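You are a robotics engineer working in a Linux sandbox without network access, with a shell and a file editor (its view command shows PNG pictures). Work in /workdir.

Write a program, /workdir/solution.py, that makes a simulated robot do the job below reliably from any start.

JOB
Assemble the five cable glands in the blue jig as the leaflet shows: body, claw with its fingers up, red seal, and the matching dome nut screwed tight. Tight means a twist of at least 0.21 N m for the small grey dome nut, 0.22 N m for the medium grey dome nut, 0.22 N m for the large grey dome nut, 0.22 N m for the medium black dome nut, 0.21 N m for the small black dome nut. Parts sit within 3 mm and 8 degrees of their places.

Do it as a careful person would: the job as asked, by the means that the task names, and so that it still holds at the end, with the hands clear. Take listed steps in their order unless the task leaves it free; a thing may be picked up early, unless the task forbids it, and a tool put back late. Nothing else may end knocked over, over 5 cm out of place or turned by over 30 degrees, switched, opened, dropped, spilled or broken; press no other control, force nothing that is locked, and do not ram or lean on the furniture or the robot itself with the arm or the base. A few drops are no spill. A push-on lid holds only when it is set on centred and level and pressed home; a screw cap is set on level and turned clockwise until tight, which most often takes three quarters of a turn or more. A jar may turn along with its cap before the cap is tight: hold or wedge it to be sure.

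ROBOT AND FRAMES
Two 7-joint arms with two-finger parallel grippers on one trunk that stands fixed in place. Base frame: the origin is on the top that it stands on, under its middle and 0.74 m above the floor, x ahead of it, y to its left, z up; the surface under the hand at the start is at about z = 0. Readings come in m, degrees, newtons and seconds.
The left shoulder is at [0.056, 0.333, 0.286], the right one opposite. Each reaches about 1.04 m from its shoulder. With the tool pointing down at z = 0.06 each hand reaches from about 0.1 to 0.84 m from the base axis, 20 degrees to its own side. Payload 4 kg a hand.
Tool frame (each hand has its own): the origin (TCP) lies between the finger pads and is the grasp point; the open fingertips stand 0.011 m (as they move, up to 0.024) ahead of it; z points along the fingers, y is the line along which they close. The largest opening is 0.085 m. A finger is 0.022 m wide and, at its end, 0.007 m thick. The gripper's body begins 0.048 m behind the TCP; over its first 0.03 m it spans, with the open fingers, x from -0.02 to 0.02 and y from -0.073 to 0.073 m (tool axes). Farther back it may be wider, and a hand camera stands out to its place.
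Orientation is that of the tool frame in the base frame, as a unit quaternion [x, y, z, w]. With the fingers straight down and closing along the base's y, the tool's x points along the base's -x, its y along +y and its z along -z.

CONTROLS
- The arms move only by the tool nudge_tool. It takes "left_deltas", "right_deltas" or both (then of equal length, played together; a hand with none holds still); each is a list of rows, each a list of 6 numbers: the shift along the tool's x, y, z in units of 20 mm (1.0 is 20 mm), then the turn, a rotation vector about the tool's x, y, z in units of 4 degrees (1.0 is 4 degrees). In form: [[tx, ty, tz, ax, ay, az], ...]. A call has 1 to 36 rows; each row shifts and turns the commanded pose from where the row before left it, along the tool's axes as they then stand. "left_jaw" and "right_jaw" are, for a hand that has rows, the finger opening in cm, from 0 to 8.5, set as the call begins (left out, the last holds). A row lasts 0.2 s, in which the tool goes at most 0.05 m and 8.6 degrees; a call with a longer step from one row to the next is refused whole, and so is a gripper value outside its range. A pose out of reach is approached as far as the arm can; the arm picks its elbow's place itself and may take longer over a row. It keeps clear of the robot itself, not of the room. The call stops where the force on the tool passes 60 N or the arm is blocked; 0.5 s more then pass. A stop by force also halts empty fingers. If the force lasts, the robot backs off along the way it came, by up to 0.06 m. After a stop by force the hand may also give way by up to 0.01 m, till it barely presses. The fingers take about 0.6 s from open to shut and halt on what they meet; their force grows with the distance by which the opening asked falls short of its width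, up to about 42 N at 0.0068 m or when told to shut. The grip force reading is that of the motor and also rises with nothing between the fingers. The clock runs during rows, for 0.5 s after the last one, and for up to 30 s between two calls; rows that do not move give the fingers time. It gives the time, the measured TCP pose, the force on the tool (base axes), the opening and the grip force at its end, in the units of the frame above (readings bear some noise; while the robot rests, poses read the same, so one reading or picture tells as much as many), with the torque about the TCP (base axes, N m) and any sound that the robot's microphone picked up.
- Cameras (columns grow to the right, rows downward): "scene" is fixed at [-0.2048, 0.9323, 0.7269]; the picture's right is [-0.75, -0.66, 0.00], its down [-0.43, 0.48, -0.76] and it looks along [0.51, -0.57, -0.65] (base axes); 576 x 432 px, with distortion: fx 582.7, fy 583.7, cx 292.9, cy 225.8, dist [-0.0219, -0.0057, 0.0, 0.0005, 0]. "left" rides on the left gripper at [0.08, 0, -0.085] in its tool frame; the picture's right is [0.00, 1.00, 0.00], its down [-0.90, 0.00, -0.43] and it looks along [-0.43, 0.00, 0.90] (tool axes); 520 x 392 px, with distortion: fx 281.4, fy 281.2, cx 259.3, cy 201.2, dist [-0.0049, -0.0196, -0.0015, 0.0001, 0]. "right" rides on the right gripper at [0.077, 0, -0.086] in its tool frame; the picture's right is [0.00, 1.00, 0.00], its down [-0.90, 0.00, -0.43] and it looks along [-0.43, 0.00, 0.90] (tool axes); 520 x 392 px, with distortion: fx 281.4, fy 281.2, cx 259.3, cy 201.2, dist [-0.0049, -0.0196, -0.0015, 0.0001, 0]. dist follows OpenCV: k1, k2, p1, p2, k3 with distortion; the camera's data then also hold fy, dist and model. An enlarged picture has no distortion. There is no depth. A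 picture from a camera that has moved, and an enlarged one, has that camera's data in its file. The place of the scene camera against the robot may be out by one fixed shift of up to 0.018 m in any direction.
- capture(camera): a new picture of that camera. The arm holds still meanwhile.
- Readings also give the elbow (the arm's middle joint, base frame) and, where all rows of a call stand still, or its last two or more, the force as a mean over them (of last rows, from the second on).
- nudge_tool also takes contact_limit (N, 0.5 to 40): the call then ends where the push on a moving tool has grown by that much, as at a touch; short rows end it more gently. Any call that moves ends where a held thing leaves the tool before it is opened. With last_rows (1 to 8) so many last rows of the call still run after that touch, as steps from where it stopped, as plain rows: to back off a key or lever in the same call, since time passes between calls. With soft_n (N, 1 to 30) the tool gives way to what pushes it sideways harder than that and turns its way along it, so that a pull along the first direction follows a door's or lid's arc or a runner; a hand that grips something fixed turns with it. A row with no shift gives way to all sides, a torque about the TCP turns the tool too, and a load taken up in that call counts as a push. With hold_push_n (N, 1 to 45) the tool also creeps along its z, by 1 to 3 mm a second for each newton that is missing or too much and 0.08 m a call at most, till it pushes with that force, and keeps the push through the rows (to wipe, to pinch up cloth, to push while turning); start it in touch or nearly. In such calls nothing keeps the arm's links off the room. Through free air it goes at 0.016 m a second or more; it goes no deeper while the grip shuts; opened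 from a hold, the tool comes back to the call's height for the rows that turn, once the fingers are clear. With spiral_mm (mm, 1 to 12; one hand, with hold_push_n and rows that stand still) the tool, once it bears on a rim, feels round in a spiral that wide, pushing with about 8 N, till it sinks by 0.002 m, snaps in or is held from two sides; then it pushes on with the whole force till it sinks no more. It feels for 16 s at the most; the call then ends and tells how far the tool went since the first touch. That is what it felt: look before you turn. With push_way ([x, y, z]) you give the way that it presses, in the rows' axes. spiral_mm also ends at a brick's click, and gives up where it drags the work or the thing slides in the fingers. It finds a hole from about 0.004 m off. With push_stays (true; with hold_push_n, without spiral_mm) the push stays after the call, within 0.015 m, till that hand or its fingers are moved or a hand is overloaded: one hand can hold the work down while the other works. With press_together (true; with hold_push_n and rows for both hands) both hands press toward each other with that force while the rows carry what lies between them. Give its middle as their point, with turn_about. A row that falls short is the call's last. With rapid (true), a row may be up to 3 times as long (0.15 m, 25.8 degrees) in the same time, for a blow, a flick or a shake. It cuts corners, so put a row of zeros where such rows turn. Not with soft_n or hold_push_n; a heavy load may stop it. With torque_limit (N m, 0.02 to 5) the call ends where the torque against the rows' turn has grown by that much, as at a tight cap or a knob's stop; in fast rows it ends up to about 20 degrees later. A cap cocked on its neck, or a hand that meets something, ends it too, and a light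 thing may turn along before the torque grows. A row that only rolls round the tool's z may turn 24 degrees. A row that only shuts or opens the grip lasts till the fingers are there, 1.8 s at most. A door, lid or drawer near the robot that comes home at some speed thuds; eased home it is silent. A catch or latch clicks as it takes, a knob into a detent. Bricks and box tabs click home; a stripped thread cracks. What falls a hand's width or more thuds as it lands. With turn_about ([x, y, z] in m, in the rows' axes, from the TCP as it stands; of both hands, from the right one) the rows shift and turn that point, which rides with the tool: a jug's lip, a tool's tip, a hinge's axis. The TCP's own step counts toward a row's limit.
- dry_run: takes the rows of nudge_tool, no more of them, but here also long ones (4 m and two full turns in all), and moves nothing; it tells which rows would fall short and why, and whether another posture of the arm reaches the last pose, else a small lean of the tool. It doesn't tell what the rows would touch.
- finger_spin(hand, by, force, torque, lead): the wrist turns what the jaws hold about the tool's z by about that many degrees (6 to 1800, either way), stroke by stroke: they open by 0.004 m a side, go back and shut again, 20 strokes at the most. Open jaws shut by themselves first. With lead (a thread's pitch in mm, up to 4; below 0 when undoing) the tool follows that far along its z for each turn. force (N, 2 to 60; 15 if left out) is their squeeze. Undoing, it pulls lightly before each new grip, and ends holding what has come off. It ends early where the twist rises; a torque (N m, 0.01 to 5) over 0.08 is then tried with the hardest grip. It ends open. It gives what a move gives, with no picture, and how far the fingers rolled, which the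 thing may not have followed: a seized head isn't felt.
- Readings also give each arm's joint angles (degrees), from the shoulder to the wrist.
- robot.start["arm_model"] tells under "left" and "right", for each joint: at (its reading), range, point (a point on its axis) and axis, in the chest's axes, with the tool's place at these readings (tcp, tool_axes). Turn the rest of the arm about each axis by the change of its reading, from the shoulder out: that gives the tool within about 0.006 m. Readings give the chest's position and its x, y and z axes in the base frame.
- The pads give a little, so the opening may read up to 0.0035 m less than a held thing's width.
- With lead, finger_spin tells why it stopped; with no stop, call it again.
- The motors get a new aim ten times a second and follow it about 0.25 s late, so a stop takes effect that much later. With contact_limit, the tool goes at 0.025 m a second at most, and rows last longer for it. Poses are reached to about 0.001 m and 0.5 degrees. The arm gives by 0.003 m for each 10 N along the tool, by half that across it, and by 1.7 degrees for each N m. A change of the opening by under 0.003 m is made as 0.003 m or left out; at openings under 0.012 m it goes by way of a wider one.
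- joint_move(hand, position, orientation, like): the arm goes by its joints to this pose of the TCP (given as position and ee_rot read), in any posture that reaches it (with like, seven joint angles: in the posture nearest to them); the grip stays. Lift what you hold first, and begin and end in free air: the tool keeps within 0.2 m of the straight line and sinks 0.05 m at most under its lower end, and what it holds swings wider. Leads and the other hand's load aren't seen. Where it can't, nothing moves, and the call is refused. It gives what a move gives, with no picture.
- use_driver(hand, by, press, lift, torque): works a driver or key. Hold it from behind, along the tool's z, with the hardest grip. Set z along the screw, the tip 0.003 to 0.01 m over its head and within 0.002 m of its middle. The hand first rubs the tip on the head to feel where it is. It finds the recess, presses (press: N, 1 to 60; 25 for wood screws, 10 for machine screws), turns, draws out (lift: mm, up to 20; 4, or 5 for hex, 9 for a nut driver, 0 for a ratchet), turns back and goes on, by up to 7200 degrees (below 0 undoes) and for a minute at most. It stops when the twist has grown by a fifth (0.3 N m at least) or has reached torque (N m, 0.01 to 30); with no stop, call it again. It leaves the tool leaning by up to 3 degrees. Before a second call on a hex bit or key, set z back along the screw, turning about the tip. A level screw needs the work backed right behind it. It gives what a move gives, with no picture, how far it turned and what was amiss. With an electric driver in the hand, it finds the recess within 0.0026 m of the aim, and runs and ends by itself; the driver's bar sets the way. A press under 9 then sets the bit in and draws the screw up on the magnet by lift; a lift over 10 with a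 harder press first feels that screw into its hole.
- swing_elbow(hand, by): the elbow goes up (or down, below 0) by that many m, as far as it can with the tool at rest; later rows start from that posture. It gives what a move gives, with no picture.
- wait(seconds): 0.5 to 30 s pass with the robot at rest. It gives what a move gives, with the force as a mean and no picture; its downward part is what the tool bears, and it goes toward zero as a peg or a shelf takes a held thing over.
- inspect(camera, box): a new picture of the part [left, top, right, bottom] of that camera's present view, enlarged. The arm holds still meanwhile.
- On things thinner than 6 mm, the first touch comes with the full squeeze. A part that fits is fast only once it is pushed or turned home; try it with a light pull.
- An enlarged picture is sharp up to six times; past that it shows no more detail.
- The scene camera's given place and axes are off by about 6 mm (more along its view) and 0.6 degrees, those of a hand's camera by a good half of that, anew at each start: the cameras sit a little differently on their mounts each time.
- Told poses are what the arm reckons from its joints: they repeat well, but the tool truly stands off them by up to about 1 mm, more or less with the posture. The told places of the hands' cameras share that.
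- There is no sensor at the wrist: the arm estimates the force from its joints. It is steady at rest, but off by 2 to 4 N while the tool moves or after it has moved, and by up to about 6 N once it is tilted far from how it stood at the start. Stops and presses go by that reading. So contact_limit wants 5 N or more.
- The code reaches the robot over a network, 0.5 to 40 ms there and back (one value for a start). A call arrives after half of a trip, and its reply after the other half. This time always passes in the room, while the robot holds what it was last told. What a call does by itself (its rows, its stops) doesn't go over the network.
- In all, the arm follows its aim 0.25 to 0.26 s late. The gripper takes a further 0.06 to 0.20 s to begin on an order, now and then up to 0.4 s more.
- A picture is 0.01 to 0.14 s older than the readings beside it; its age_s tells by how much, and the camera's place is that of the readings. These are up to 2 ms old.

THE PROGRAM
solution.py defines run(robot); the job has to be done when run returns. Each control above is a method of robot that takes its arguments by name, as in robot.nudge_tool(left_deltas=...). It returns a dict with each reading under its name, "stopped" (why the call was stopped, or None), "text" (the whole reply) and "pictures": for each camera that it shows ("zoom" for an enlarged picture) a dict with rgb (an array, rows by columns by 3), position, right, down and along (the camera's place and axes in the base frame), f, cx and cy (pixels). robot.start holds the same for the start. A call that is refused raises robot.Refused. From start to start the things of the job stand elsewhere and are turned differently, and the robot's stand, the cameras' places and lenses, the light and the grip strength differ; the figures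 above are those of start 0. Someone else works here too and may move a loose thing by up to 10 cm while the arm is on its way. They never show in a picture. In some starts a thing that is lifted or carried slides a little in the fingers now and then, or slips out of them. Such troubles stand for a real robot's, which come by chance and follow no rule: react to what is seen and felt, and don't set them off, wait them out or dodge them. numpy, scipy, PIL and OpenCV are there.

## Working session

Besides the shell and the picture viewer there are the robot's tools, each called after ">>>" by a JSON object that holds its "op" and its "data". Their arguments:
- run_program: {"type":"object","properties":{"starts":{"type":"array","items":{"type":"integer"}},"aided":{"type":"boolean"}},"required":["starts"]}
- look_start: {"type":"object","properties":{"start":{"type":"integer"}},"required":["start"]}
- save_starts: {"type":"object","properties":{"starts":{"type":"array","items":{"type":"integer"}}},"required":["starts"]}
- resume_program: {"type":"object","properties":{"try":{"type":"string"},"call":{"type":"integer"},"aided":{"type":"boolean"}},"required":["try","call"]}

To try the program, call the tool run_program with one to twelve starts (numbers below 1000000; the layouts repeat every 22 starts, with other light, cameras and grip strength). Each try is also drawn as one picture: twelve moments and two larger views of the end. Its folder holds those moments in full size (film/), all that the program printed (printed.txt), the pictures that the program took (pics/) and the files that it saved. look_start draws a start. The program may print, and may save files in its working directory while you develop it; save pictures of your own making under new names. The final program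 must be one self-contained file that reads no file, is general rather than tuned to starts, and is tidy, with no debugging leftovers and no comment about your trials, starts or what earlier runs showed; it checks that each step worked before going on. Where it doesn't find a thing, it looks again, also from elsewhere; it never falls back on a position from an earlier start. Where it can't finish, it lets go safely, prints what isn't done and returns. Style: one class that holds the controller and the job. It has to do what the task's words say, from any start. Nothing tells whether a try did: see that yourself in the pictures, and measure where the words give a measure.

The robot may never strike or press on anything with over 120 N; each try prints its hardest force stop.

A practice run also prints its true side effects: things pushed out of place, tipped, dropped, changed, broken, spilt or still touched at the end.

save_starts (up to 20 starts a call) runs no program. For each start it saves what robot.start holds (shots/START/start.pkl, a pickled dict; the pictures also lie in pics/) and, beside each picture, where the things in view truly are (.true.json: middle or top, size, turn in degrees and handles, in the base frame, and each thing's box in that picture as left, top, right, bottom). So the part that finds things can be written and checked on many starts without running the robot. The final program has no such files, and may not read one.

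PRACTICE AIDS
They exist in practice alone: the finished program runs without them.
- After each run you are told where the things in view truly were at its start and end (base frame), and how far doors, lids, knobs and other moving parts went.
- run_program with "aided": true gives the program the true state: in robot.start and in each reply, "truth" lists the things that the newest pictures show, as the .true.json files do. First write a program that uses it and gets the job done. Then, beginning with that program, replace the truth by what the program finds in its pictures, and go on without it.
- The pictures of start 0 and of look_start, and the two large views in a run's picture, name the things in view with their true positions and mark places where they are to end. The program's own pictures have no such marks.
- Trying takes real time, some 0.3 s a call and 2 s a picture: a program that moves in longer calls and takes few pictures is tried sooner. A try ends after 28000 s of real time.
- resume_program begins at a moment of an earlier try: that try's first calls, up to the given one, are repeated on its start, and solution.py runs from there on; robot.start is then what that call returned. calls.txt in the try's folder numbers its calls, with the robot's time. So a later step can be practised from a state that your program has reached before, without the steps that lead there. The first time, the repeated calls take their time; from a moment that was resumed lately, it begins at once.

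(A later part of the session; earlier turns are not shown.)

```bash
cd /workdir && cat src/e_job.py
```

```text
# ---------------------------------------------------------------- the job

class GlandAssembler:
    def __init__(self, robot):
        self.robot = robot
        self.state = robot.wait(seconds=0.5)
        self.aim = self.pose()
        self.opening = self.state["left_grip_width"]
        self.camera_error, self.mountings = np.zeros(6), []
        self.lens = robot.capture(camera="left")["pictures"]["left"]
        self.viewed(self.lens)
        self.jig = None
        self.pockets, self.parts, self.boards, self.clutter = [], [], [], []
        self.held, self.strays, self.looks, self.first_places = None, [], [], []

    # ---- moving

    def pose(self):
        return np.array(self.state["left_position"]), Rotation.from_quat(self.state["left_ee_rot"]).as_matrix()

    def command(self, control, **arguments):
        """Calls a control and keeps its readings. Returns the reason if the call is refused, else None."""
        try:
            self.state = control(**arguments)
        except self.robot.Refused as refusal:
            self.note("  REFUSED", str(refusal), arguments)
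            return str(refusal) or "refused"
        return None

    def follow(self, poses, opening=None, **options):
        """Takes the tool through the poses. Returns why it stopped short, or None."""
        poses = poses or [self.aim]
        if opening is not None:
            self.opening = opening
            options["left_jaw"] = float(np.clip(opening, 0, OPEN)) * 100
        for first in range(0, len(poses), 36):
            path = [self.aim] + poses[first:first + 36]
            rows = [np.r_[a[1].T @ (b[0] - a[0]) / 0.02, Rotation.from_matrix(a[1].T @ b[1]).as_rotvec(degrees=True) / 4]
                    for a, b in zip(path, path[1:])]
            refusal = self.command(self.robot.nudge_tool, left_deltas=np.round(rows, 6).tolist(), **options)
            if refusal:
                return refusal
            trouble = self.state["stopped"] or next((key for key in self.state if "out of reach" in key), None)
            if trouble:
                self.aim = self.reached(path)
                return trouble
            self.aim = path[-1]
        return None

    def reached(self, path):
        """The commanded pose after a stop: the point of the path nearest to the tool, else the tool's own pose."""
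        position, turn = self.pose()
        fine = path[:1] + [pose for a, b in zip(path, path[1:]) for pose in between(a, b, 0.0003, 0.5)]
        miss = [np.linalg.norm(p - position) + 0.05 * np.linalg.norm(r - turn) for p, r in fine]
        return fine[int(np.argmin(miss))] if min(miss) < 0.002 else (position, turn)

    def move(self, position, turn=None, step=0.03, **options):
        return self.follow(between(self.aim, (position, self.aim[1] if turn is None else turn), step), **options)

    def grip(self, opening):
        return self.follow([], opening)

    def clearance(self, positions, turns, hull, skip=(), table=True):
        """The least distance between the hull, at each of the poses, and everything known to stand about."""
        points = positions[:, None] + np.einsum("nij,kj->nki", turns, hull[:, :3])
        gaps = np.minimum(self.fixture_gap(points), points[..., 2] + 0.004 if table else np.inf)
        things = without(self.things(), *self.pockets, *skip)
        columns = [(part.centre, girth(part) * (1.1 if part.kind in HEXAGONAL else 1), part.centre[2] + HEIGHT[part.kind])
                   for part in things]
        columns += [(pocket.centre, ACROSS_FLATS[pocket.size] * 0.55 + 0.005, RIM) for pocket in self.pockets]
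        low, high = points.min((0, 1)) - 0.12, points.max((0, 1)) + 0.12
        for centre, radius, top in columns + self.clutter:
            if (centre[:2] > low[:2]).all() and (centre[:2] < high[:2]).all() and top > low[2]:
                gaps = np.minimum(gaps, column_gap(points, centre, radius, top))
        return (gaps - hull[:, 3]).min(1)

    def hull(self):
        """The outline of the hand as it is, with the part that it holds."""
        hull = hand_hull(max(self.opening, self.state["left_grip_width"]))
        if self.held is None:
            return hull
        points = self.held.grasp[0] + skin(self.held.kind, self.held.size)[::4] @ self.held.grasp[1].T
        return np.vstack([hull, np.c_[points, np.zeros(len(points))]])

    def things(self):
        return self.parts + self.pockets + [part for pocket in self.pockets for part in pocket.stack]

    def fixture_gap(self, points):
        gaps = robot_gap(points)
        if self.jig:
            local = (points - self.jig.centre) @ self.jig.turn
            gaps = np.minimum(gaps, box_gap(local, np.array([-0.047, -0.205, -1]), np.array([0.037, 0.205, 0.005])))
            for low, high in self.boards:
                face = (low[0] - local[..., 0]) * np.sin(BOARD_SLOPE) + local[..., 2] * np.cos(BOARD_SLOPE)
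                gaps = np.minimum(gaps, np.maximum(face, box_gap(local, low, high)))
        return gaps

    def fly(self, position, turn):
        """Takes the hand through free air to a pose, higher up where need be. Returns why it stopped short, or None."""
        hull = self.hull()
        share = np.linspace(0, 1, 25)[:, None]
        for rise in (0, 0.03, 0.06, 0.1, 0.15, 0.22):
            level = min(self.aim[0][2], position[2]) + rise
            stops = np.array([self.aim[0], position])
            stops[:, 2] = np.maximum(stops[:, 2], level)
            joints = joints_for(stops, np.array([self.aim[1], turn]))[0]
            start = joints[0] if rise else np.array(self.state["left_joint angles"])
            ends = self.clearance(stops, np.array([self.aim[1], turn]), hull).min()
            if self.clearance(*pose_for(start + (joints[1] - start) * share), hull).min() > min(0.015, ends - 0.004):
                break
        if rise:
            self.move(stops[0], step=0.04)
        refusal = self.command(self.robot.joint_move, hand="left", position=stops[1].tolist(), like=joints[1].tolist(),
                               orientation=Rotation.from_matrix(turn).as_quat().tolist())
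        if refusal:
            return refusal
        self.aim = self.pose() if self.state["stopped"] else (stops[1], turn)
        return self.state["stopped"] or (self.move(position, step=0.04) if stops[1, 2] > position[2] else None)

    # ---- looking

    @property
    def mount(self):
        """The hand camera in the tool frame, as the mean over all pictures so far."""
        placing = dict(zip(("position", "right", "down", "along"), np.mean(self.mountings, axis=0)))
        return make_camera({**self.lens, **placing}, self.camera_error)

    def picture(self, point=None, half_width=0.05):
        """A picture of the hand camera: the whole view, or enlarged around a point."""
        if point is None:
            return self.viewed(self.robot.capture(camera="left")["pictures"]["left"])
        position, turn = self.pose()
        local = turn.T @ (point - position)
        full = np.array(np.shape(self.lens["rgb"])[1::-1]) / 2
        depth = max((local - self.mount.eye) @ self.mount.axes[2], 0.05)
        half = full * np.clip(self.mount.focus[0] * half_width / depth / full[0], 1 / 6, 1)
        middle = np.clip(project(self.mount, local), half, 2 * full - half)
        box = np.rint(np.r_[middle - half, middle + half]).astype(int).tolist()
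        return self.viewed(self.robot.inspect(camera="left", box=box)["pictures"]["zoom"])

    def viewed(self, picture):
        """The view of a picture, with the tool's pose at its moment, which is finer than a reading."""
        position, turn = self.pose()
        self.mountings.append(np.array([picture["position"] - position, picture["right"], picture["down"], picture["along"]]) @ turn)
        view = make_view(picture, self.camera_error)
        turn = view.axes.T @ self.mount.axes
        view.tool = view.eye - turn @ self.mount.eye, turn
        self.off = (view.tool[0] - self.aim[0]) @ turn * 1000  # DEV
        return view

    def face(self, point, distance, yaw=None, slant=10.0):
        """Points the camera at a point from about above, with a free line of sight. Returns whether it could."""
        yaws, leans = np.array(list(product(np.arange(0, 360, 15), np.arange(-40, 31, 10)))).T
        turns = np.array([facing(a, b) for a, b in zip(yaws, leans)])
        sights = turns @ unit(self.mount.axes[2] - 0.25 * self.mount.axes[1])
        for span in distance * np.array([1, 1.4, 1.9]):
            positions = point - span * sights - turns @ self.mount.eye
            joints, cost = joints_for(positions, turns)
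            cost += (np.degrees(np.arccos(-sights[:, 2])) - slant) ** 2 / 200
            cost += np.abs(joints - self.state["left_joint angles"]).max(1) / 100
            cost += abs(joints[:, 6]) / 200 if yaw is None else abs(wrap(yaws - yaw)) / 15
            cost[self.clearance(positions, turns, hand_hull(OPEN)) < 0.025] = np.inf
            rays = point - sights[:, None] * np.linspace(0.04, span, 12)[:, None]
            cost += 100 * np.maximum(0.03 - self.fixture_gap(rays).min(1), 0)
            for i in np.argsort(cost)[:4]:
                if np.isfinite(cost[i]) and not self.fly(positions[i], turns[i]):
                    return True
        return False

    def park_right_arm(self):
        """Takes the right hand over to its own side. Returns whether it is there."""
        for height in (0.35, 0.42):
            self.command(self.robot.joint_move, hand="right", position=[0.37, -0.33, height], like=[0, 0, 0, 95, 0, 85, 90],
                         orientation=Rotation.from_matrix(facing(90)).as_quat().tolist())
            if self.state["right_position"][1] < -0.25:
                return True
        return False

    def find_jig(self):
        """Looks for the jig from one place after another, and measures it. Returns whether that worked."""
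        for x, y in ((0.28, 0.4), (0.28, 0.2), (0.28, 0.6), (0.42, 0.4), (0.15, 0.65), (0.3, 0.0)):
            if self.face(np.array([x, y, 0]), 0.5, yaw=0):
                self.jig = find_plate(self.picture())
                if self.jig:
                    self.pockets = [SimpleNamespace(kind="pocket", size=size, black=black, stack=[], tight=False,
                                                    in_doubt=False, tries=0, turn=self.jig.turn @ yawed(30),
                                                    centre=self.jig.centre + self.jig.turn[:, 1] * offset)
                                    for size, black, offset in POCKETS]
                    if self.calibrate():
                        return True
                    self.jig, self.pockets, self.camera_error = None, [], np.zeros(6)
        return False

    def sight_pockets(self, indices, reach):
        """The picture, the pocket's index and the pixel of its rim's middle, for each pocket that shows well."""
        sightings = []
        for i in indices:
            pocket = self.pockets[i]
            view = self.picture(pocket.centre + RIM * UP, 0.06 + reach)
            ray = unit(view.eye - pocket.centre - RIM * UP)
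            centre, turn, _ = fit([view], outline_of(pocket), pocket.centre, pocket.turn,
                                  [shift((1, 0, 0), reach), shift((0, 1, 0), reach), shift(ray, 0.008)])
            centre, turn, score = fit([view], outline_of(pocket), centre, turn, [
                shift((1, 0, 0), 0.001), shift((0, 1, 0), 0.001), shift(ray, 0.004), swing(UP, 2)])
            if score > 0.4:
                sightings.append((view.picture, i, project(view, centre + RIM * UP)))
        return sightings

    def calibrate(self):
        """Finds the pockets and how the camera sits on the hand, from views at several turns. Returns whether they agree."""
        sightings = self.sight_pockets((0, 2, 4), 0.015)
        if not sightings:
            return False
        miss = self.adjust(sightings)
        for middle, offset in ((1, -100), (1, 0), (3, 0), (3, 100), (2, 100)):
            point = self.pockets[middle].centre + RIM * UP
            if self.face(point, 0.2, yaw=bearing_of(point) + offset, slant=20):
                sightings += self.sight_pockets((middle - 1, middle, middle + 1), 0.012)
                miss = self.adjust(sightings)
        self.note("calibrated", len(sightings), "%.2f" % (miss * 1000))
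        return len(sightings) >= 9 and miss < 0.0008

    def adjust(self, sightings):
        """Fits the camera's error and the pockets' places to the sightings. Returns the median miss in m."""
        offsets = np.array([offset for _, _, offset in POCKETS])[:, None]

        def misses(x):
            centres = np.c_[x[6:16].reshape(5, 2), np.full(5, RIM)]
            row = centres[:, :2] - x[16:18] - offsets * [-np.sin(x[18]), np.cos(x[18])]
            seen = []
            for picture, i, pixel in sightings:
                camera = make_camera(picture, x[:6])
                span = np.linalg.norm(centres[i] - camera.eye)
                seen.append((project(camera, centres[i]) - pixel) / camera.focus * 0.2 / 0.0004 * min(span / 0.2, 1))
            return np.r_[np.concatenate(seen), x[:3] / 0.006, x[3:6] / 0.012, row.ravel() / 0.001]

        start = np.r_[self.camera_error, np.concatenate([pocket.centre[:2] for pocket in self.pockets]),
                      self.jig.centre[:2], np.radians(heading_of(self.jig.turn))]
        x = least_squares(misses, least_squares(misses, start, x_scale=1e-3, loss="soft_l1").x, x_scale=1e-3, loss="cauchy").x
        self.camera_error = x[:6]
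        self.jig.centre, self.jig.turn = np.r_[x[16:18], 0], spin(UP * x[18])
        for pocket, place in zip(self.pockets, x[6:16].reshape(5, 2)):
            pocket.centre, pocket.turn = np.r_[place, 0], self.jig.turn @ yawed(30)
        self.note("adjust", x[:3] * 1000, np.degrees(x[3:6]), x[16:18], np.degrees(x[18]))
        return np.median(np.abs(misses(x)[:-16])) * 0.0004
```

```bash
cd /workdir && cat src/f_job.py
```

```text
    # ---- finding the loose parts

    def notice(self, view):
        """Enters the upright loose parts that a picture shows among the known parts, and returns them."""
        found = []
        for part in find_parts(view):
            top = part.centre + HEIGHT[part.kind] * UP
            sight = top + unit(view.eye - top) * np.linspace(0, 0.25, 26)[:, None]
            over_jig = (abs((sight[:4] - self.jig.centre) @ self.jig.turn) < [0.03, 0.2, 1]).all(1).any()
            if over_jig or self.fixture_gap(sight).min() < 0 or self.in_clutter(part):
                continue
            rivals = [other for other in self.parts if overlap(part, other)]
            if all(part.evidence > other.evidence - 0.03 for other in rivals):
                self.parts = without(self.parts, *rivals) + [part]
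                found.append(part)
        return found

    def in_clutter(self, part):
        return any(np.linalg.norm(part.centre[:2] - centre) < radius - 0.02 for centre, radius, _ in self.clutter)

    def lookouts(self, turn=0):
        """Points round the jig whose surroundings together cover the work place; turn varies them."""
        points = []
        for row, ys in zip((0.19, 0, -0.21), ((0.21, -0.02, -0.26), (-0.26, -0.02, 0.21), (0.21, -0.02, -0.26))):
            for y in ys:
                point = self.jig.centre + self.jig.turn @ (np.array([row, y, 0]) + 0.05 * np.sign(turn) * yawed(turn)[0])
                outward = (point - SHOULDER) * [1, 1, 0]
                points.append(point + unit(outward) * max(0.12 - np.linalg.norm(outward), 0))
        return points

    def survey(self, turn=0):
        """Looks over the whole work place for parts, boards and other things; turn varies the points of view."""
        views = []
        for point in self.lookouts(turn):
            if self.face(point, 0.4, yaw=bearing_of(point) + wrap(turn, 180)):
                view = self.picture(point, LOOKOUT)
                self.notice(view)
                if not turn:
                    self.looks.append(SimpleNamespace(point=point, pose=self.aim, view=view))
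                    self.dump("survey", view, self.jig, point=point)
                    views.append(self.picture())
        if views:
            self.boards, self.clutter = find_furniture(views, self.jig, self.parts)
            self.parts = [part for part in self.parts if not self.in_clutter(part)
                          and self.fixture_gap(part.centre[None] + HEIGHT[part.kind] * UP)[0] > 0]
            self.first_places = [part.centre for part in self.parts]
        self.note("survey", " ".join(f"{p.kind}{p.size}{'b' * p.black}({p.centre[0]:.3f},{p.centre[1]:.3f}):{p.score:.2f}" for p in sorted(self.parts, key=lambda p: (p.kind, p.size))))
        self.note("furniture", np.array(self.boards), [(c.round(3), round(r, 3)) for c, r, _ in self.clutter])

    def search_around(self, point):
        for turn in (-50, 50):
            if self.face(point * [1, 1, 0], 0.36, yaw=bearing_of(point) + turn):
                self.notice(self.picture(point * [1, 1, 0], 0.18))

    def look_closely(self, part):
        """Puts what a close picture shows in the place of a known part. Returns the view and the parts in it."""
        near = self.face(part.centre + 0.01 * UP, 0.21, slant=5)
        self.parts = without(self.parts, part)
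        view = self.picture(part.centre, 0.1) if near else None
        seen = self.notice(view) if near else []
        self.note("look", part.kind, part.size, part.centre[:2], " ".join(f"{p.kind}{p.size}{'b' * p.black}:{p.score:.2f}" for p in seen), near and "slant %.0f" % np.degrees(np.arccos(unit(view.eye - part.centre)[2])))
        return view, seen

    def surplus(self):
        """The known loose parts of which there are more than the pockets need, so that some may be misjudged."""
        known = [sort_of(part) for part in self.parts]
        needed = [sort for pocket in self.pockets for sort in needs_of(pocket)]
        return [part for part in self.parts if known.count(sort_of(part)) > needed.count(sort_of(part))]

    def locate(self, wanted):
        """An upright loose part like the wanted one, freshly seen from close by, or None."""
        def suits(part):
            return sort_of(part) == sort_of(wanted)

        for turn in (None, 70, 200):
            if turn:
                self.survey(turn)
            for part in self.surplus():
                if not any(map(suits, self.parts)):
                    self.look_closely(part)
            for _ in range(6):
                likely = max(filter(suits, self.parts), key=lambda part: part.score, default=None)
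                if likely is None:
                    break
                wanted.centre = likely.centre
                view, seen = self.look_closely(likely)
                part = next(filter(suits, seen), None)
                if part is None:
                    self.search_around(likely.centre)
                elif np.linalg.norm(part.centre - likely.centre) < 0.02 and self.refine(part, view, 0.002) > 0.45:
                    return part
        return None

    def screened(self, view, things):
        """The view, with a test of which points the fingers or the things hide in it."""
        position, turn = view.tool
        width = self.state["left_grip_width"]

        def hidden(points):
            local, eye = (points - position) @ turn, (view.eye - position) @ turn
            rays = local[:, None] + (eye - local)[:, None] * np.linspace(0.01, 0.8, 40)[:, None]
            gone = ((abs(rays[..., 0]) < 0.012) & (abs(rays[..., 1]) > width / 2 + 0.0005)
                    & (rays[..., 2] < fingertip(width) + 0.001) & (rays[..., 2] > -0.1)).any(1)
            for thing in things:
                if len(points) and np.linalg.norm(points[0] - thing.centre) < 0.1:
                    gone |= covered(shape(thing.kind, thing.size), (points - thing.centre) @ thing.turn,
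                                    (view.eye - thing.centre) @ thing.turn)
            return gone

        view.hidden = hidden
        return view

    def view_of(self, thing, others=()):
        """An enlarged picture of a thing that the others may partly hide."""
        view = self.picture(thing.centre + 0.015 * thing.turn[:, 2], 1.35 * (girth(thing) + 0.016))
        return self.screened(view, without(others, thing))

    def refine(self, thing, view, reach):
        """Corrects the place of an upright thing by a picture. Returns how well it shows."""
        self.dump("refine", view, thing, held=self.held and dict(vars(self.held)))
        centre, turn, score = fit([view], outline_of(thing), thing.centre, thing.turn, level_freedoms(thing, reach))
        self.note("  refine", thing.kind, "%.2f" % score, (centre - thing.centre)[:2] * 1000, "off", self.off)
        if score > 0.45:
            thing.centre, thing.turn = centre, turn
        return score

    def familiar(self):
        """The known things, without loose ones that have turned up since the first survey: those may be mislaid parts."""
        return without(self.things(), *(part for part in self.parts if all(
            np.linalg.norm(part.centre - place) > 0.008 for place in self.first_places)))

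    def unexplained_view(self, part, point, half_width, before=None):
        """An enlarged picture whose edges are dimmed or blanked where they can't be those of a mislaid part."""
        view = self.screened(self.picture(point, half_width), self.familiar())
        height, width = view.rgb.shape[:2]
        known = np.zeros((height, width), np.uint8)
        for thing in self.familiar():
            points = thing.centre + contour(thing.kind, thing.size, thing.turn.T @ (view.eye - thing.centre))[0] @ thing.turn.T
            radius = round(0.001 * view.focus[0] / np.linalg.norm(view.eye - thing.centre))
            for pixel in np.rint(project(view, points)).clip(-99, 999).astype(int).tolist():
                cv2.circle(known, pixel, radius, 1, -1)
        table = on_plane(view, np.dstack(np.mgrid[:height, :width][::-1]).reshape(-1, 2), 0.015).reshape(height, width, 3)
        sights = table[::4, ::4, None] + unit(view.eye - table[::4, ::4, None]) * np.linspace(0, 0.25, 8)[:, None]
        blocked = cv2.resize((self.fixture_gap(sights).min(2) < -0.006).astype(np.uint8), (width, height))
        red, blue = hue_of(cv2.GaussianBlur(view.rgb, (0, 0), 1), table_colour(view, point))
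        foreign = red < 0.35 if part.kind == "seal" else (red > 0.5) | (blue > 0.55)
        possible = 1 - (blocked | cv2.erode(foreign.astype(np.uint8), np.ones((7, 7))))
        if before:
            possible &= changes(view.rgb, sample(before.rgb, project(before, table)))
        view.unexplained = possible * (1 - known.astype(np.float32))
        view.edges = view.edges * (possible * (1 - known.astype(np.float32) / 2))[..., None]
        return view

    def ranked(self, part, views, seeds):
        """The poses fitted from the seeds, best first, without those at which a known part of its kind stands."""
        poses = [fit_freely(views, part, *seed) for seed in seeds]
        twins = [middle_of(thing) for thing in self.familiar() if thing.kind == part.kind]
        return sorted((pose for pose in poses if all(np.linalg.norm(pose[0] + HEIGHT[part.kind] / 2 * pose[1][:, 2] - twin) > 0.012
                                                     for twin in twins)), key=lambda pose: -pose[2])

    def examine(self, part, look):
        """Repeats a look of the first survey and seeks a part among what has changed. Returns whether it is there."""
        if self.fly(*look.pose):
            return False
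        wide = self.unexplained_view(part, look.point, LOOKOUT, look.view)
        seeds = [(*pose, wide.eye) for height in (0.014, 0.045)
                 for pose in distinct(likely_poses(wide, part, look.point + height * UP, 320, 0.00125), part, 8)]
        poses = self.ranked(part, [wide], seeds)
        self.note("examine", part.kind, part.size, look.point, [(p[0].round(3).tolist(), round(tilt_of(p[1])), round(p[2], 2)) for p in poses[:3]])
        self.dump("examine", wide, part, point=look.point)
        for _ in range(3):
            if not poses or poses[0][2] < 0.42:
                break
            here = [pose for pose in poses if np.linalg.norm((pose[0] - poses[0][0])[:2]) < 0.04]
            poses = without(poses, *here)
            if self.pin_down(part, here, [wide]):
                return True
        return False

    def pin_down(self, part, poses, views=()):
        """Settles a part's pose by two close pictures, from poses that are guessed or seen. Returns whether it shows."""
        for slant, turn in ((8, 0), (30, 120)):
            point = poses[0][0] + HEIGHT[part.kind] / 2 * poses[0][1][:, 2]
            eye = views[-1].eye if views else point + UP
            point = eye + (point - eye) * (eye[2] - np.clip(point[2], 0.008, 0.06 if views else 0.03)) / (eye - point)[2]
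            if not self.face(point, 0.2, yaw=yaw_of(self.aim[1]) + turn if turn else None, slant=slant):
                return False
            view = self.unexplained_view(part, point, 0.07)
            views = [*views, view]
            seeds = [(*pose[:2], eye) for pose in distinct(poses, part, 3)]
            seeds += [(*pose, view.eye) for height in (0.014, 0.04)
                      for pose in distinct(likely_poses(view, part, point * [1, 1, 0] + height * UP, 192, 0.0008), part, 8)]
            seeds += [(pocket.centre + SEAT[part.kind] * UP, pocket.turn, view.eye) for pocket in self.pockets
                      if takes(pocket, part) and np.linalg.norm((pocket.centre - point)[:2]) < 0.04]
            poses = self.ranked(part, views, seeds)
            self.note("  close", [(p[0].round(3).tolist(), round(tilt_of(p[1])), round(p[2], 2)) for p in distinct(poses, part, 3)])
            self.dump("close", view, part, point=point, n=len(views), best=poses[:1])
            if not poses or poses[0][2] < 0.38:
                return False
        centre, turn, score = max(poses[0], fit_freely(views, part, *flipped(part, *poses[0][:2]), view.eye), key=lambda pose: pose[2])
        lowest = (centre + skin(part.kind, part.size) @ turn.T)[:, 2].min()
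        self.note("  pinned", centre, "tilt %.0f" % tilt_of(turn), "%.2f" % score, "low %.1f" % (1000 * lowest))
        if score < 0.5 or lowest < -0.004:
            return False
        part.centre, part.turn, part.score, part.evidence = centre, turn, score, 0.0
        return True

    # ---- planning grasps

    def strain(self, poses, opening, skip=(), rises=(0, 0.02, HOVER), slanting=False):
        """How awkward each tool pose is, with the upright or slanting way down to it; infinite where it can't be had."""
        positions, turns = stacked(poses)
        ways = way_back(turns) if slanting else UP
        joints, cost = joints_for(positions, turns)
        cost = np.maximum(cost, joints_for(positions + rises[-1] * ways, turns)[1])
        hull = hand_hull(opening)
        for rise in rises:
            free = np.isfinite(cost)
            if free.any():
                gap = self.clearance((positions + rise * ways)[free], turns[free], hull, skip)
                cost[free] += np.where(gap > 0.0015, np.maximum(1 - gap / 0.008, 0) ** 2 * 2, np.inf)
        return cost + abs(joints[:, 6]) / 300

    def plan_seat(self, part, grasp, pocket):
        """Cost and rotation of the best way to put a part, held in a grasp, in its place in a pocket."""
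        turns = [pocket.turn @ yawed(angle) for angle in range(0, 360, 60 if part.kind == "body" else 15)]
        foot = pocket.centre + (SEAT[part.kind] + DROP[part.kind]) * UP
        cost = self.strain([tool_pose(grasp, foot, turn) for turn in turns], grip_width(part) + 0.01, [part] + pocket.stack)
        return cost.min(), turns[int(cost.argmin())]

    def plan_grasp(self, part, pocket=None):
        """The best way to take an upright part, and whether that also serves to fit it in the pocket; or None."""
        flat = heading_of(part.turn) + 90
        angles = np.arange(0, 360, 10)
        on_corners = (angles % 60 > 0) & (part.kind == "nut")
        width, options = grip_width(part), []
        for lean in (0, 12, -12, 20, -20, -26, -30, 30, -33, -36, -40, 40, -46, -55, 55):
            if options and min(option.cost for option in options) < (lean / 20) ** 2:
                break
            grasps = [grasp_of(part, flat + angle, lean, 0.0105 * high) for angle, high in zip(angles, on_corners)]
            poses = [tool_pose(grasp, part.centre, part.turn) for grasp in grasps]
            for gap, penalty in ((0.014, 0), (0.01, 0.4), (0.006, 1.5)):
                cost = self.strain(poses, width + gap, [part], slanting=True) + penalty + (lean / 20) ** 2 + 4 * on_corners
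                for i in np.argsort(cost)[:3]:
                    if np.isfinite(cost[i]):
                        onward = self.plan_seat(part, grasps[i], pocket)[0] if pocket and abs(lean) <= 20 else np.inf
< truncated lines 247-407 >
        return max([HEIGHT["body"]] + tops) + 0.012

    def route(self, position, turn):
        """Poses that take the held part to a pose, low over the other things, or None."""
        hull = self.hull()
        lowest = (self.aim[0] + hull[:, :3] @ self.aim[1].T)[:, 2].min()
        start = self.aim[0] + max(self.carry_height() - lowest, 0) * UP
        for extra, pace in product((0, 0.015, 0.04, 0.1, 0.2), (1, 0.3, 3)):
            lifted = start + extra * UP, self.aim[1]
            way = arc(lifted, (position + extra * UP, turn), pace) or [lifted]
            gaps = self.clearance(*stacked(way), hull)
            if np.isfinite(joints_for(*stacked(way))[1]).all() and gaps.min() > min(0.008, gaps[0] - 0.001, gaps[-1] - 0.001):
                self.note("  carry", extra, pace, len(way), "gap %.3f" % gaps.min())
                return between(self.aim, lifted, 0.02) + way + between(way[-1], (position, turn))
        return None

    def carry(self, position, turn):
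        """Takes the held part to a pose. Returns why it stopped short, or None."""
        way = self.route(position, turn)
        if way is None:
            self.note("  carry by joints")
            return self.rise() or self.fly(position + 0.06 * UP, turn) or self.move(position)
        return self.follow(way)

    def release(self):
        part, self.held = self.held, None
        self.grip(part.width + 0.01)
        self.rise()

    def mislay(self, part):
        """Notes that a part is somewhere near its last place, in an unknown attitude."""
        self.note("  MISLAID", part.kind, part.size, part.centre, self.state["stopped"])
        self.held, self.parts, self.strays = None, without(self.parts, part), without(self.strays, part) + [part]

    def set_down(self):
        """Puts the held part on a free spot of the table."""
        part = self.held
        for attempt in range(6):
            position, turn = self.plan_rest(part) or (self.aim[0] * [1, 1, 0], self.aim[1])
            trouble = self.carry(position + self.carry_height() * UP, turn)
            slide = self.track()
            if slide is None:
                return self.mislay(part)
            if attempt < 3 and (trouble or slide > 0.002):
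                continue
            left = self.lower(position - 0.0005 * UP, self.carry_height())
            slide = self.track()
            if slide is None or left < 0.008:
                break
            self.clutter.append((part.centre[:2], 0.02, 0.03))
        self.release()
        if slide is None or slide > 0.003 or left > 0.004 or tilt_of(part.turn) > 5 or any(part is stray for stray in self.strays):
            return self.mislay(part)
        part.centre, part.turn = part.centre * [1, 1, 0], yawed(heading_of(part.turn))
        self.parts.append(part)

    def aside(self, position, turn, support):
        """A place near a tool pose from which the camera looks as straight down on the support as it can."""
        offset = (position + turn @ self.mount.eye - support.centre) * [1, 1, 0]
        places = position - offset * np.linspace(0.8, 0, 7)[:, None]
        far_edge = support.centre * [1, 1, 0] + 0.03 * UP + (girth(support) + 0.008) * unit(offset)
        cut_off = project(self.mount, (far_edge - places) @ turn)[:, 1] < 5
        cost = self.strain([(place, turn) for place in places], self.held.width, rises=(0,))
        return places[int(np.argmin(np.minimum(cost, 99) - np.arange(7)[::-1] / 2 + 20 * cut_off))]

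    def insert(self, pocket):
        """Puts the held part in its place in the pocket and lets go, or else sets it down."""
        part = self.held
        support = {"body": pocket, "seal": pocket.stack and pocket.stack[-1]}.get(part.kind) or pocket.stack[0]
        for _ in range(4):
            strain, rotation = self.plan_seat(part, part.grasp, pocket)
            if not np.isfinite(strain) or part.slid > 0.0025:
                break
            position, turn = tool_pose(part.grasp, support.centre * [1, 1, 0] + self.carry_height() * UP, rotation)
            trouble = self.carry(self.aside(position, turn, support), turn)
            slide = self.track()
            if slide is None:
                return self.mislay(part)
            if trouble or slide > 0.001:
                continue
            self.note("  aside", "%.0f" % np.degrees(np.arccos(unit(self.aim[0] + turn @ self.mount.eye - support.centre - 0.03 * UP)[2])))
            if self.refine(support, self.view_of(support, [pocket, part] + pocket.stack), 0.002) < 0.45 and not pocket.in_doubt:
                pocket.in_doubt = True
                break
            foot = support.centre * [1, 1, 0] + (SEAT[part.kind] + DROP[part.kind]) * UP
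            position, turn = tool_pose(part.grasp, foot, rotation)
            self.move(position + (self.carry_height() - foot[2]) * UP, turn)
            left = self.lower(position, MOUTH[part.kind] - foot[2] + (0.015 if part.kind in HEXAGONAL else 0.005))
            if abs(foot[2] + left - MOUTH[part.kind]) < 0.0025:
                self.feel_in()
            slide = self.track([pocket] + pocket.stack)
            if slide is None or part.centre[2] < MOUTH[part.kind] - 0.001 and (tilt_of(part.turn) < 8 or part.kind == "nut"):
                self.release()
                part.centre, part.turn = foot - DROP[part.kind] * UP, rotation
                pocket.in_doubt = not self.seated(part, pocket)
                return pocket.stack.append(part)
            pocket.in_doubt = True
        return self.set_down()

    def seated(self, part, pocket):
        """Whether a slanting picture shows a part level in its place."""
        view = self.view_of(part, [pocket] + pocket.stack)
        self.dump("seated", view, part)
        centre, _, level = fit([view], outline_of(part), part.centre, part.turn, level_freedoms(part, 0.003))
        _, turn, leaning = fit([view], outline_of(part), part.centre, part.turn,
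                               level_freedoms(part, 0.004)[:2] + [swing((1, 0, 0), 10), swing((0, 1, 0), 10)])
        self.note("  seated", part.kind, part.size, "%.2f" % level, (centre - part.centre) @ self.aim[1][:, :2] * 1000, "tilt %.1f" % tilt_of(turn), "%.2f" % leaning)
        return level > 0.45 and np.linalg.norm(centre - part.centre) < 0.0023 and (tilt_of(turn) < 6 or leaning < level + 0.02)

    # ---- screwing

    def plan_stroke(self, pocket, nut):
        """Lean, starting yaw and sweep of the best clockwise stroke on the nut's flats, or None."""
        flat = heading_of(nut.turn) + 90
        yaws = flat - np.arange(0, 360, 10)
        options = []
        for lean in (0, 12, -12, 18, -18, 24, -24):
            poses = [tool_pose(grasp_of(nut, yaw, lean), nut.centre * [1, 1, 0] + (SEAT["nut"] - SINK) * UP, nut.turn)
                     for yaw in yaws]
            cost = self.strain(poses, grip_width(nut) * 1.155 + 0.008, pocket.stack, rises=(0,))
            for first, sweep in product(range(0, 36, 6), (60, 120, 180)):
                worst = np.roll(cost, -first)[:sweep // 10 + 1].max()
                options.append((worst + 300 / sweep + (lean / 15) ** 2, lean, yaws[first], sweep))
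        best = min(options)
        self.note("  stroke", best)
        return best[1:] if np.isfinite(best[0]) else None

    def tighten(self, pocket):
        """Screws the nut down, stroke by stroke, until two strokes in a row end at the twist. Returns whether so."""
        nut = pocket.stack[-1]
        plan = self.plan_stroke(pocket, nut)
        if not plan:
            return False
        lean, first, sweep = plan
        clear = grip_width(nut) * 1.155 + 0.008
        grasp = grasp_of(nut, 0, lean)[0], facing(0, lean).T
        turned, stops = (SEAT["nut"] - nut.centre[2]) / PITCH * 360, 0

        def pose_at(yaw):
            foot = nut.centre * [1, 1, 0] + (SEAT["nut"] - PITCH * min(turned, TRAVEL) / 360) * UP
            return tool_pose(grasp, foot, yawed(yaw))

        def swept(start, end, step):
            count = int(abs(end - start) / (step if lean == 0 else min(step, 8)) + 0.999)
            return [pose_at(yaw) for yaw in np.linspace(start, end, count + 1)]

        position, turn = pose_at(first)
        self.grip(clear)
        if self.fly(position + HOVER * UP, turn) or self.lower(position, 0.025) > 0.003:
            self.rise()
            return False
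        start = first
        for _ in range(2 * TRAVEL // sweep):
            self.grip(grip_width(nut) - SQUEEZE["nut"])
            width = self.state["left_grip_width"] - grip_width(nut)  # DEV
            options = {"hold_push_n": 5} if turned < 170 else {}
            step = 4 if stops else 8 if options or turned + sweep > TRAVEL - 180 else 16
            stopped = self.follow(swept(start, first - sweep, step)[1:], torque_limit=TWIST, **options)
            end = first - sweep / 2 + wrap(yaw_of(self.pose()[1]) - first + sweep / 2)
            turned += start - end
            stops = stops + 1 if "torque" in (stopped or "") else 0
            self.note("  turn", round(turned), "w %.1f" % (width * 1000), "z %.1f" % ((self.pose()[0] - pose_at(end)[0])[2] * 1000), (self.pose()[0] - pose_at(end)[0])[:2] * 1000, self.state["left_contact_force"], self.state["left_ft_torque"][2], stopped and stopped[:40])
            self.grip(clear)
            if options or stopped:
                self.aim = self.pose()
            start = end + 60 * ((first + 3 - end) // 60)
            if stops == 2 or self.follow(swept(end, start, 22)):
                break
        self.rise()
        nut.centre[2], nut.turn = SEAT["nut"] - SINK, yawed(end - 90)
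        return self.seated(nut, pocket) and stops == 2

    # ---- the whole job

    def make_room(self, part):
        """Moves the nearest other loose part away from one that the fingers can't get at."""
        others = sorted(without(self.parts, part), key=lambda other: np.linalg.norm(other.centre - part.centre))
        for other in others[:2]:
            plan = np.linalg.norm(other.centre - part.centre) < 0.09 and self.plan_grasp(other)
            if plan:
                self.clutter.append((middle_of(part)[:2], 0.02, 0.0))
                return self.pick(other, plan) and self.set_down()
        return None

    def recover(self, part):
        """One step toward having a mislaid part in its place or upright on the table."""
        looks = sorted(self.looks, key=lambda look: np.linalg.norm(look.point - part.centre))
        if self.pin_down(part, [(part.centre, part.turn)]) or any(self.examine(part, look) for look in looks):
            self.parts = [other for other in self.parts if np.linalg.norm(middle_of(other) - middle_of(part)) > 0.008]
            height = np.clip(part.centre[2], SEAT[part.kind] - SINK * (part.kind == "nut"), SEAT[part.kind])
            seats = [(pocket.centre + height * UP, pocket.stack) for pocket in self.pockets if takes(pocket, part)]
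            for foot, group in seats + [(part.centre * [1, 1, 0], self.parts)]:
                if tilt_of(part.turn) < 6 and np.linalg.norm(part.centre - foot) < 0.0025:
                    part.centre[2], part.turn = foot[2], yawed(heading_of(part.turn))
                    group.append(part)
                    self.note("RECOVERED", part.kind, part.size, part.centre)
                    break
            else:
                plan = self.plan_rescue(part)
                if not plan:
                    self.make_room(part)
                elif self.pick(part, plan):
                    self.set_down()
                return
        self.strays = without(self.strays, part)

    def advance(self, pocket):
        """One try at the next step for a pocket."""
        if pocket.in_doubt and pocket.stack:
            part = pocket.stack[-1]
            if self.face(middle_of(part), 0.16, slant=30) and not self.seated(part, pocket):
                self.mislay(pocket.stack.pop())
            pocket.in_doubt = False
        elif len(pocket.stack) == len(KINDS):
            pocket.tight = self.tighten(pocket)
            pocket.in_doubt = not pocket.tight
            self.note("TIGHT", pocket.size, pocket.black, pocket.tight)
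        else:
            kind, size, black = needs_of(pocket)[0]
            wanted = SimpleNamespace(kind=kind, size=size, black=black, centre=pocket.centre, turn=np.eye(3))
            part = self.locate(wanted)
            plan = part and self.plan_grasp(part, pocket)
            if not part:
                pocket.tries += TRIES // 3
                self.mislay(wanted)
            elif not plan:
                self.make_room(part)
            elif self.pick(part, plan):
                self.insert(pocket) if plan.direct else self.set_down()
            self.note("STEP", kind, pocket.size, pocket.black, len(pocket.stack) > KINDS.index(kind))

    def work(self):
        """Serves the pockets, mislaid parts first, until each gland is tight or has had all its tries."""
        rescues = 0
        while True:
            unfinished = [pocket for pocket in self.pockets if not pocket.tight and pocket.tries < TRIES]
            if self.strays and rescues < 8:
                rescues += 1
                self.recover(self.strays[-1])
            elif unfinished:
                rescues, self.strays = 0, []
                pocket = min(unfinished, key=lambda pocket: (not pocket.in_doubt, ROUND[len(pocket.stack)], -pocket.size, -len(pocket.stack)))
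                pocket.tries += 1
                self.advance(pocket)
            else:
                break

    def undone(self):
        """What is left to do, in words."""
        for pocket in self.pockets:
            if not pocket.tight:
                missing = ", ".join(KINDS[len(pocket.stack):])
                yield (f"the {SIZES[pocket.size]} {'black' if pocket.black else 'grey'} gland "
                       + (f"lacks its {missing}" if missing else "is not screwed tight"))

    def assemble(self):
        """Does the whole job, takes the hand clear and prints what is not done."""
        if not self.park_right_arm():
            undone = ["no gland is assembled: the right arm could not be moved out of the way"]
        elif not self.find_jig():
            undone = ["no gland is assembled: the jig's pockets were not found"]
        else:
            try:
                self.survey()
                self.work()
            except (self.robot.Refused, ValueError, np.linalg.LinAlgError) as error:
                self.note("CRASH", __import__("traceback").format_exc())
                print("Stopped early:", error)
                self.let_go()
            self.rise(0.08)
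            undone = list(self.undone())
        print("Not done: " + "; ".join(undone) + "." if undone else "All five glands are assembled and tight.")

    def let_go(self):
        """Lowers a held part until it rests on something, and opens the fingers."""
        if self.held:
            self.lower(self.aim[0] * [1, 1, 0], 0.08)
            self.release()
```

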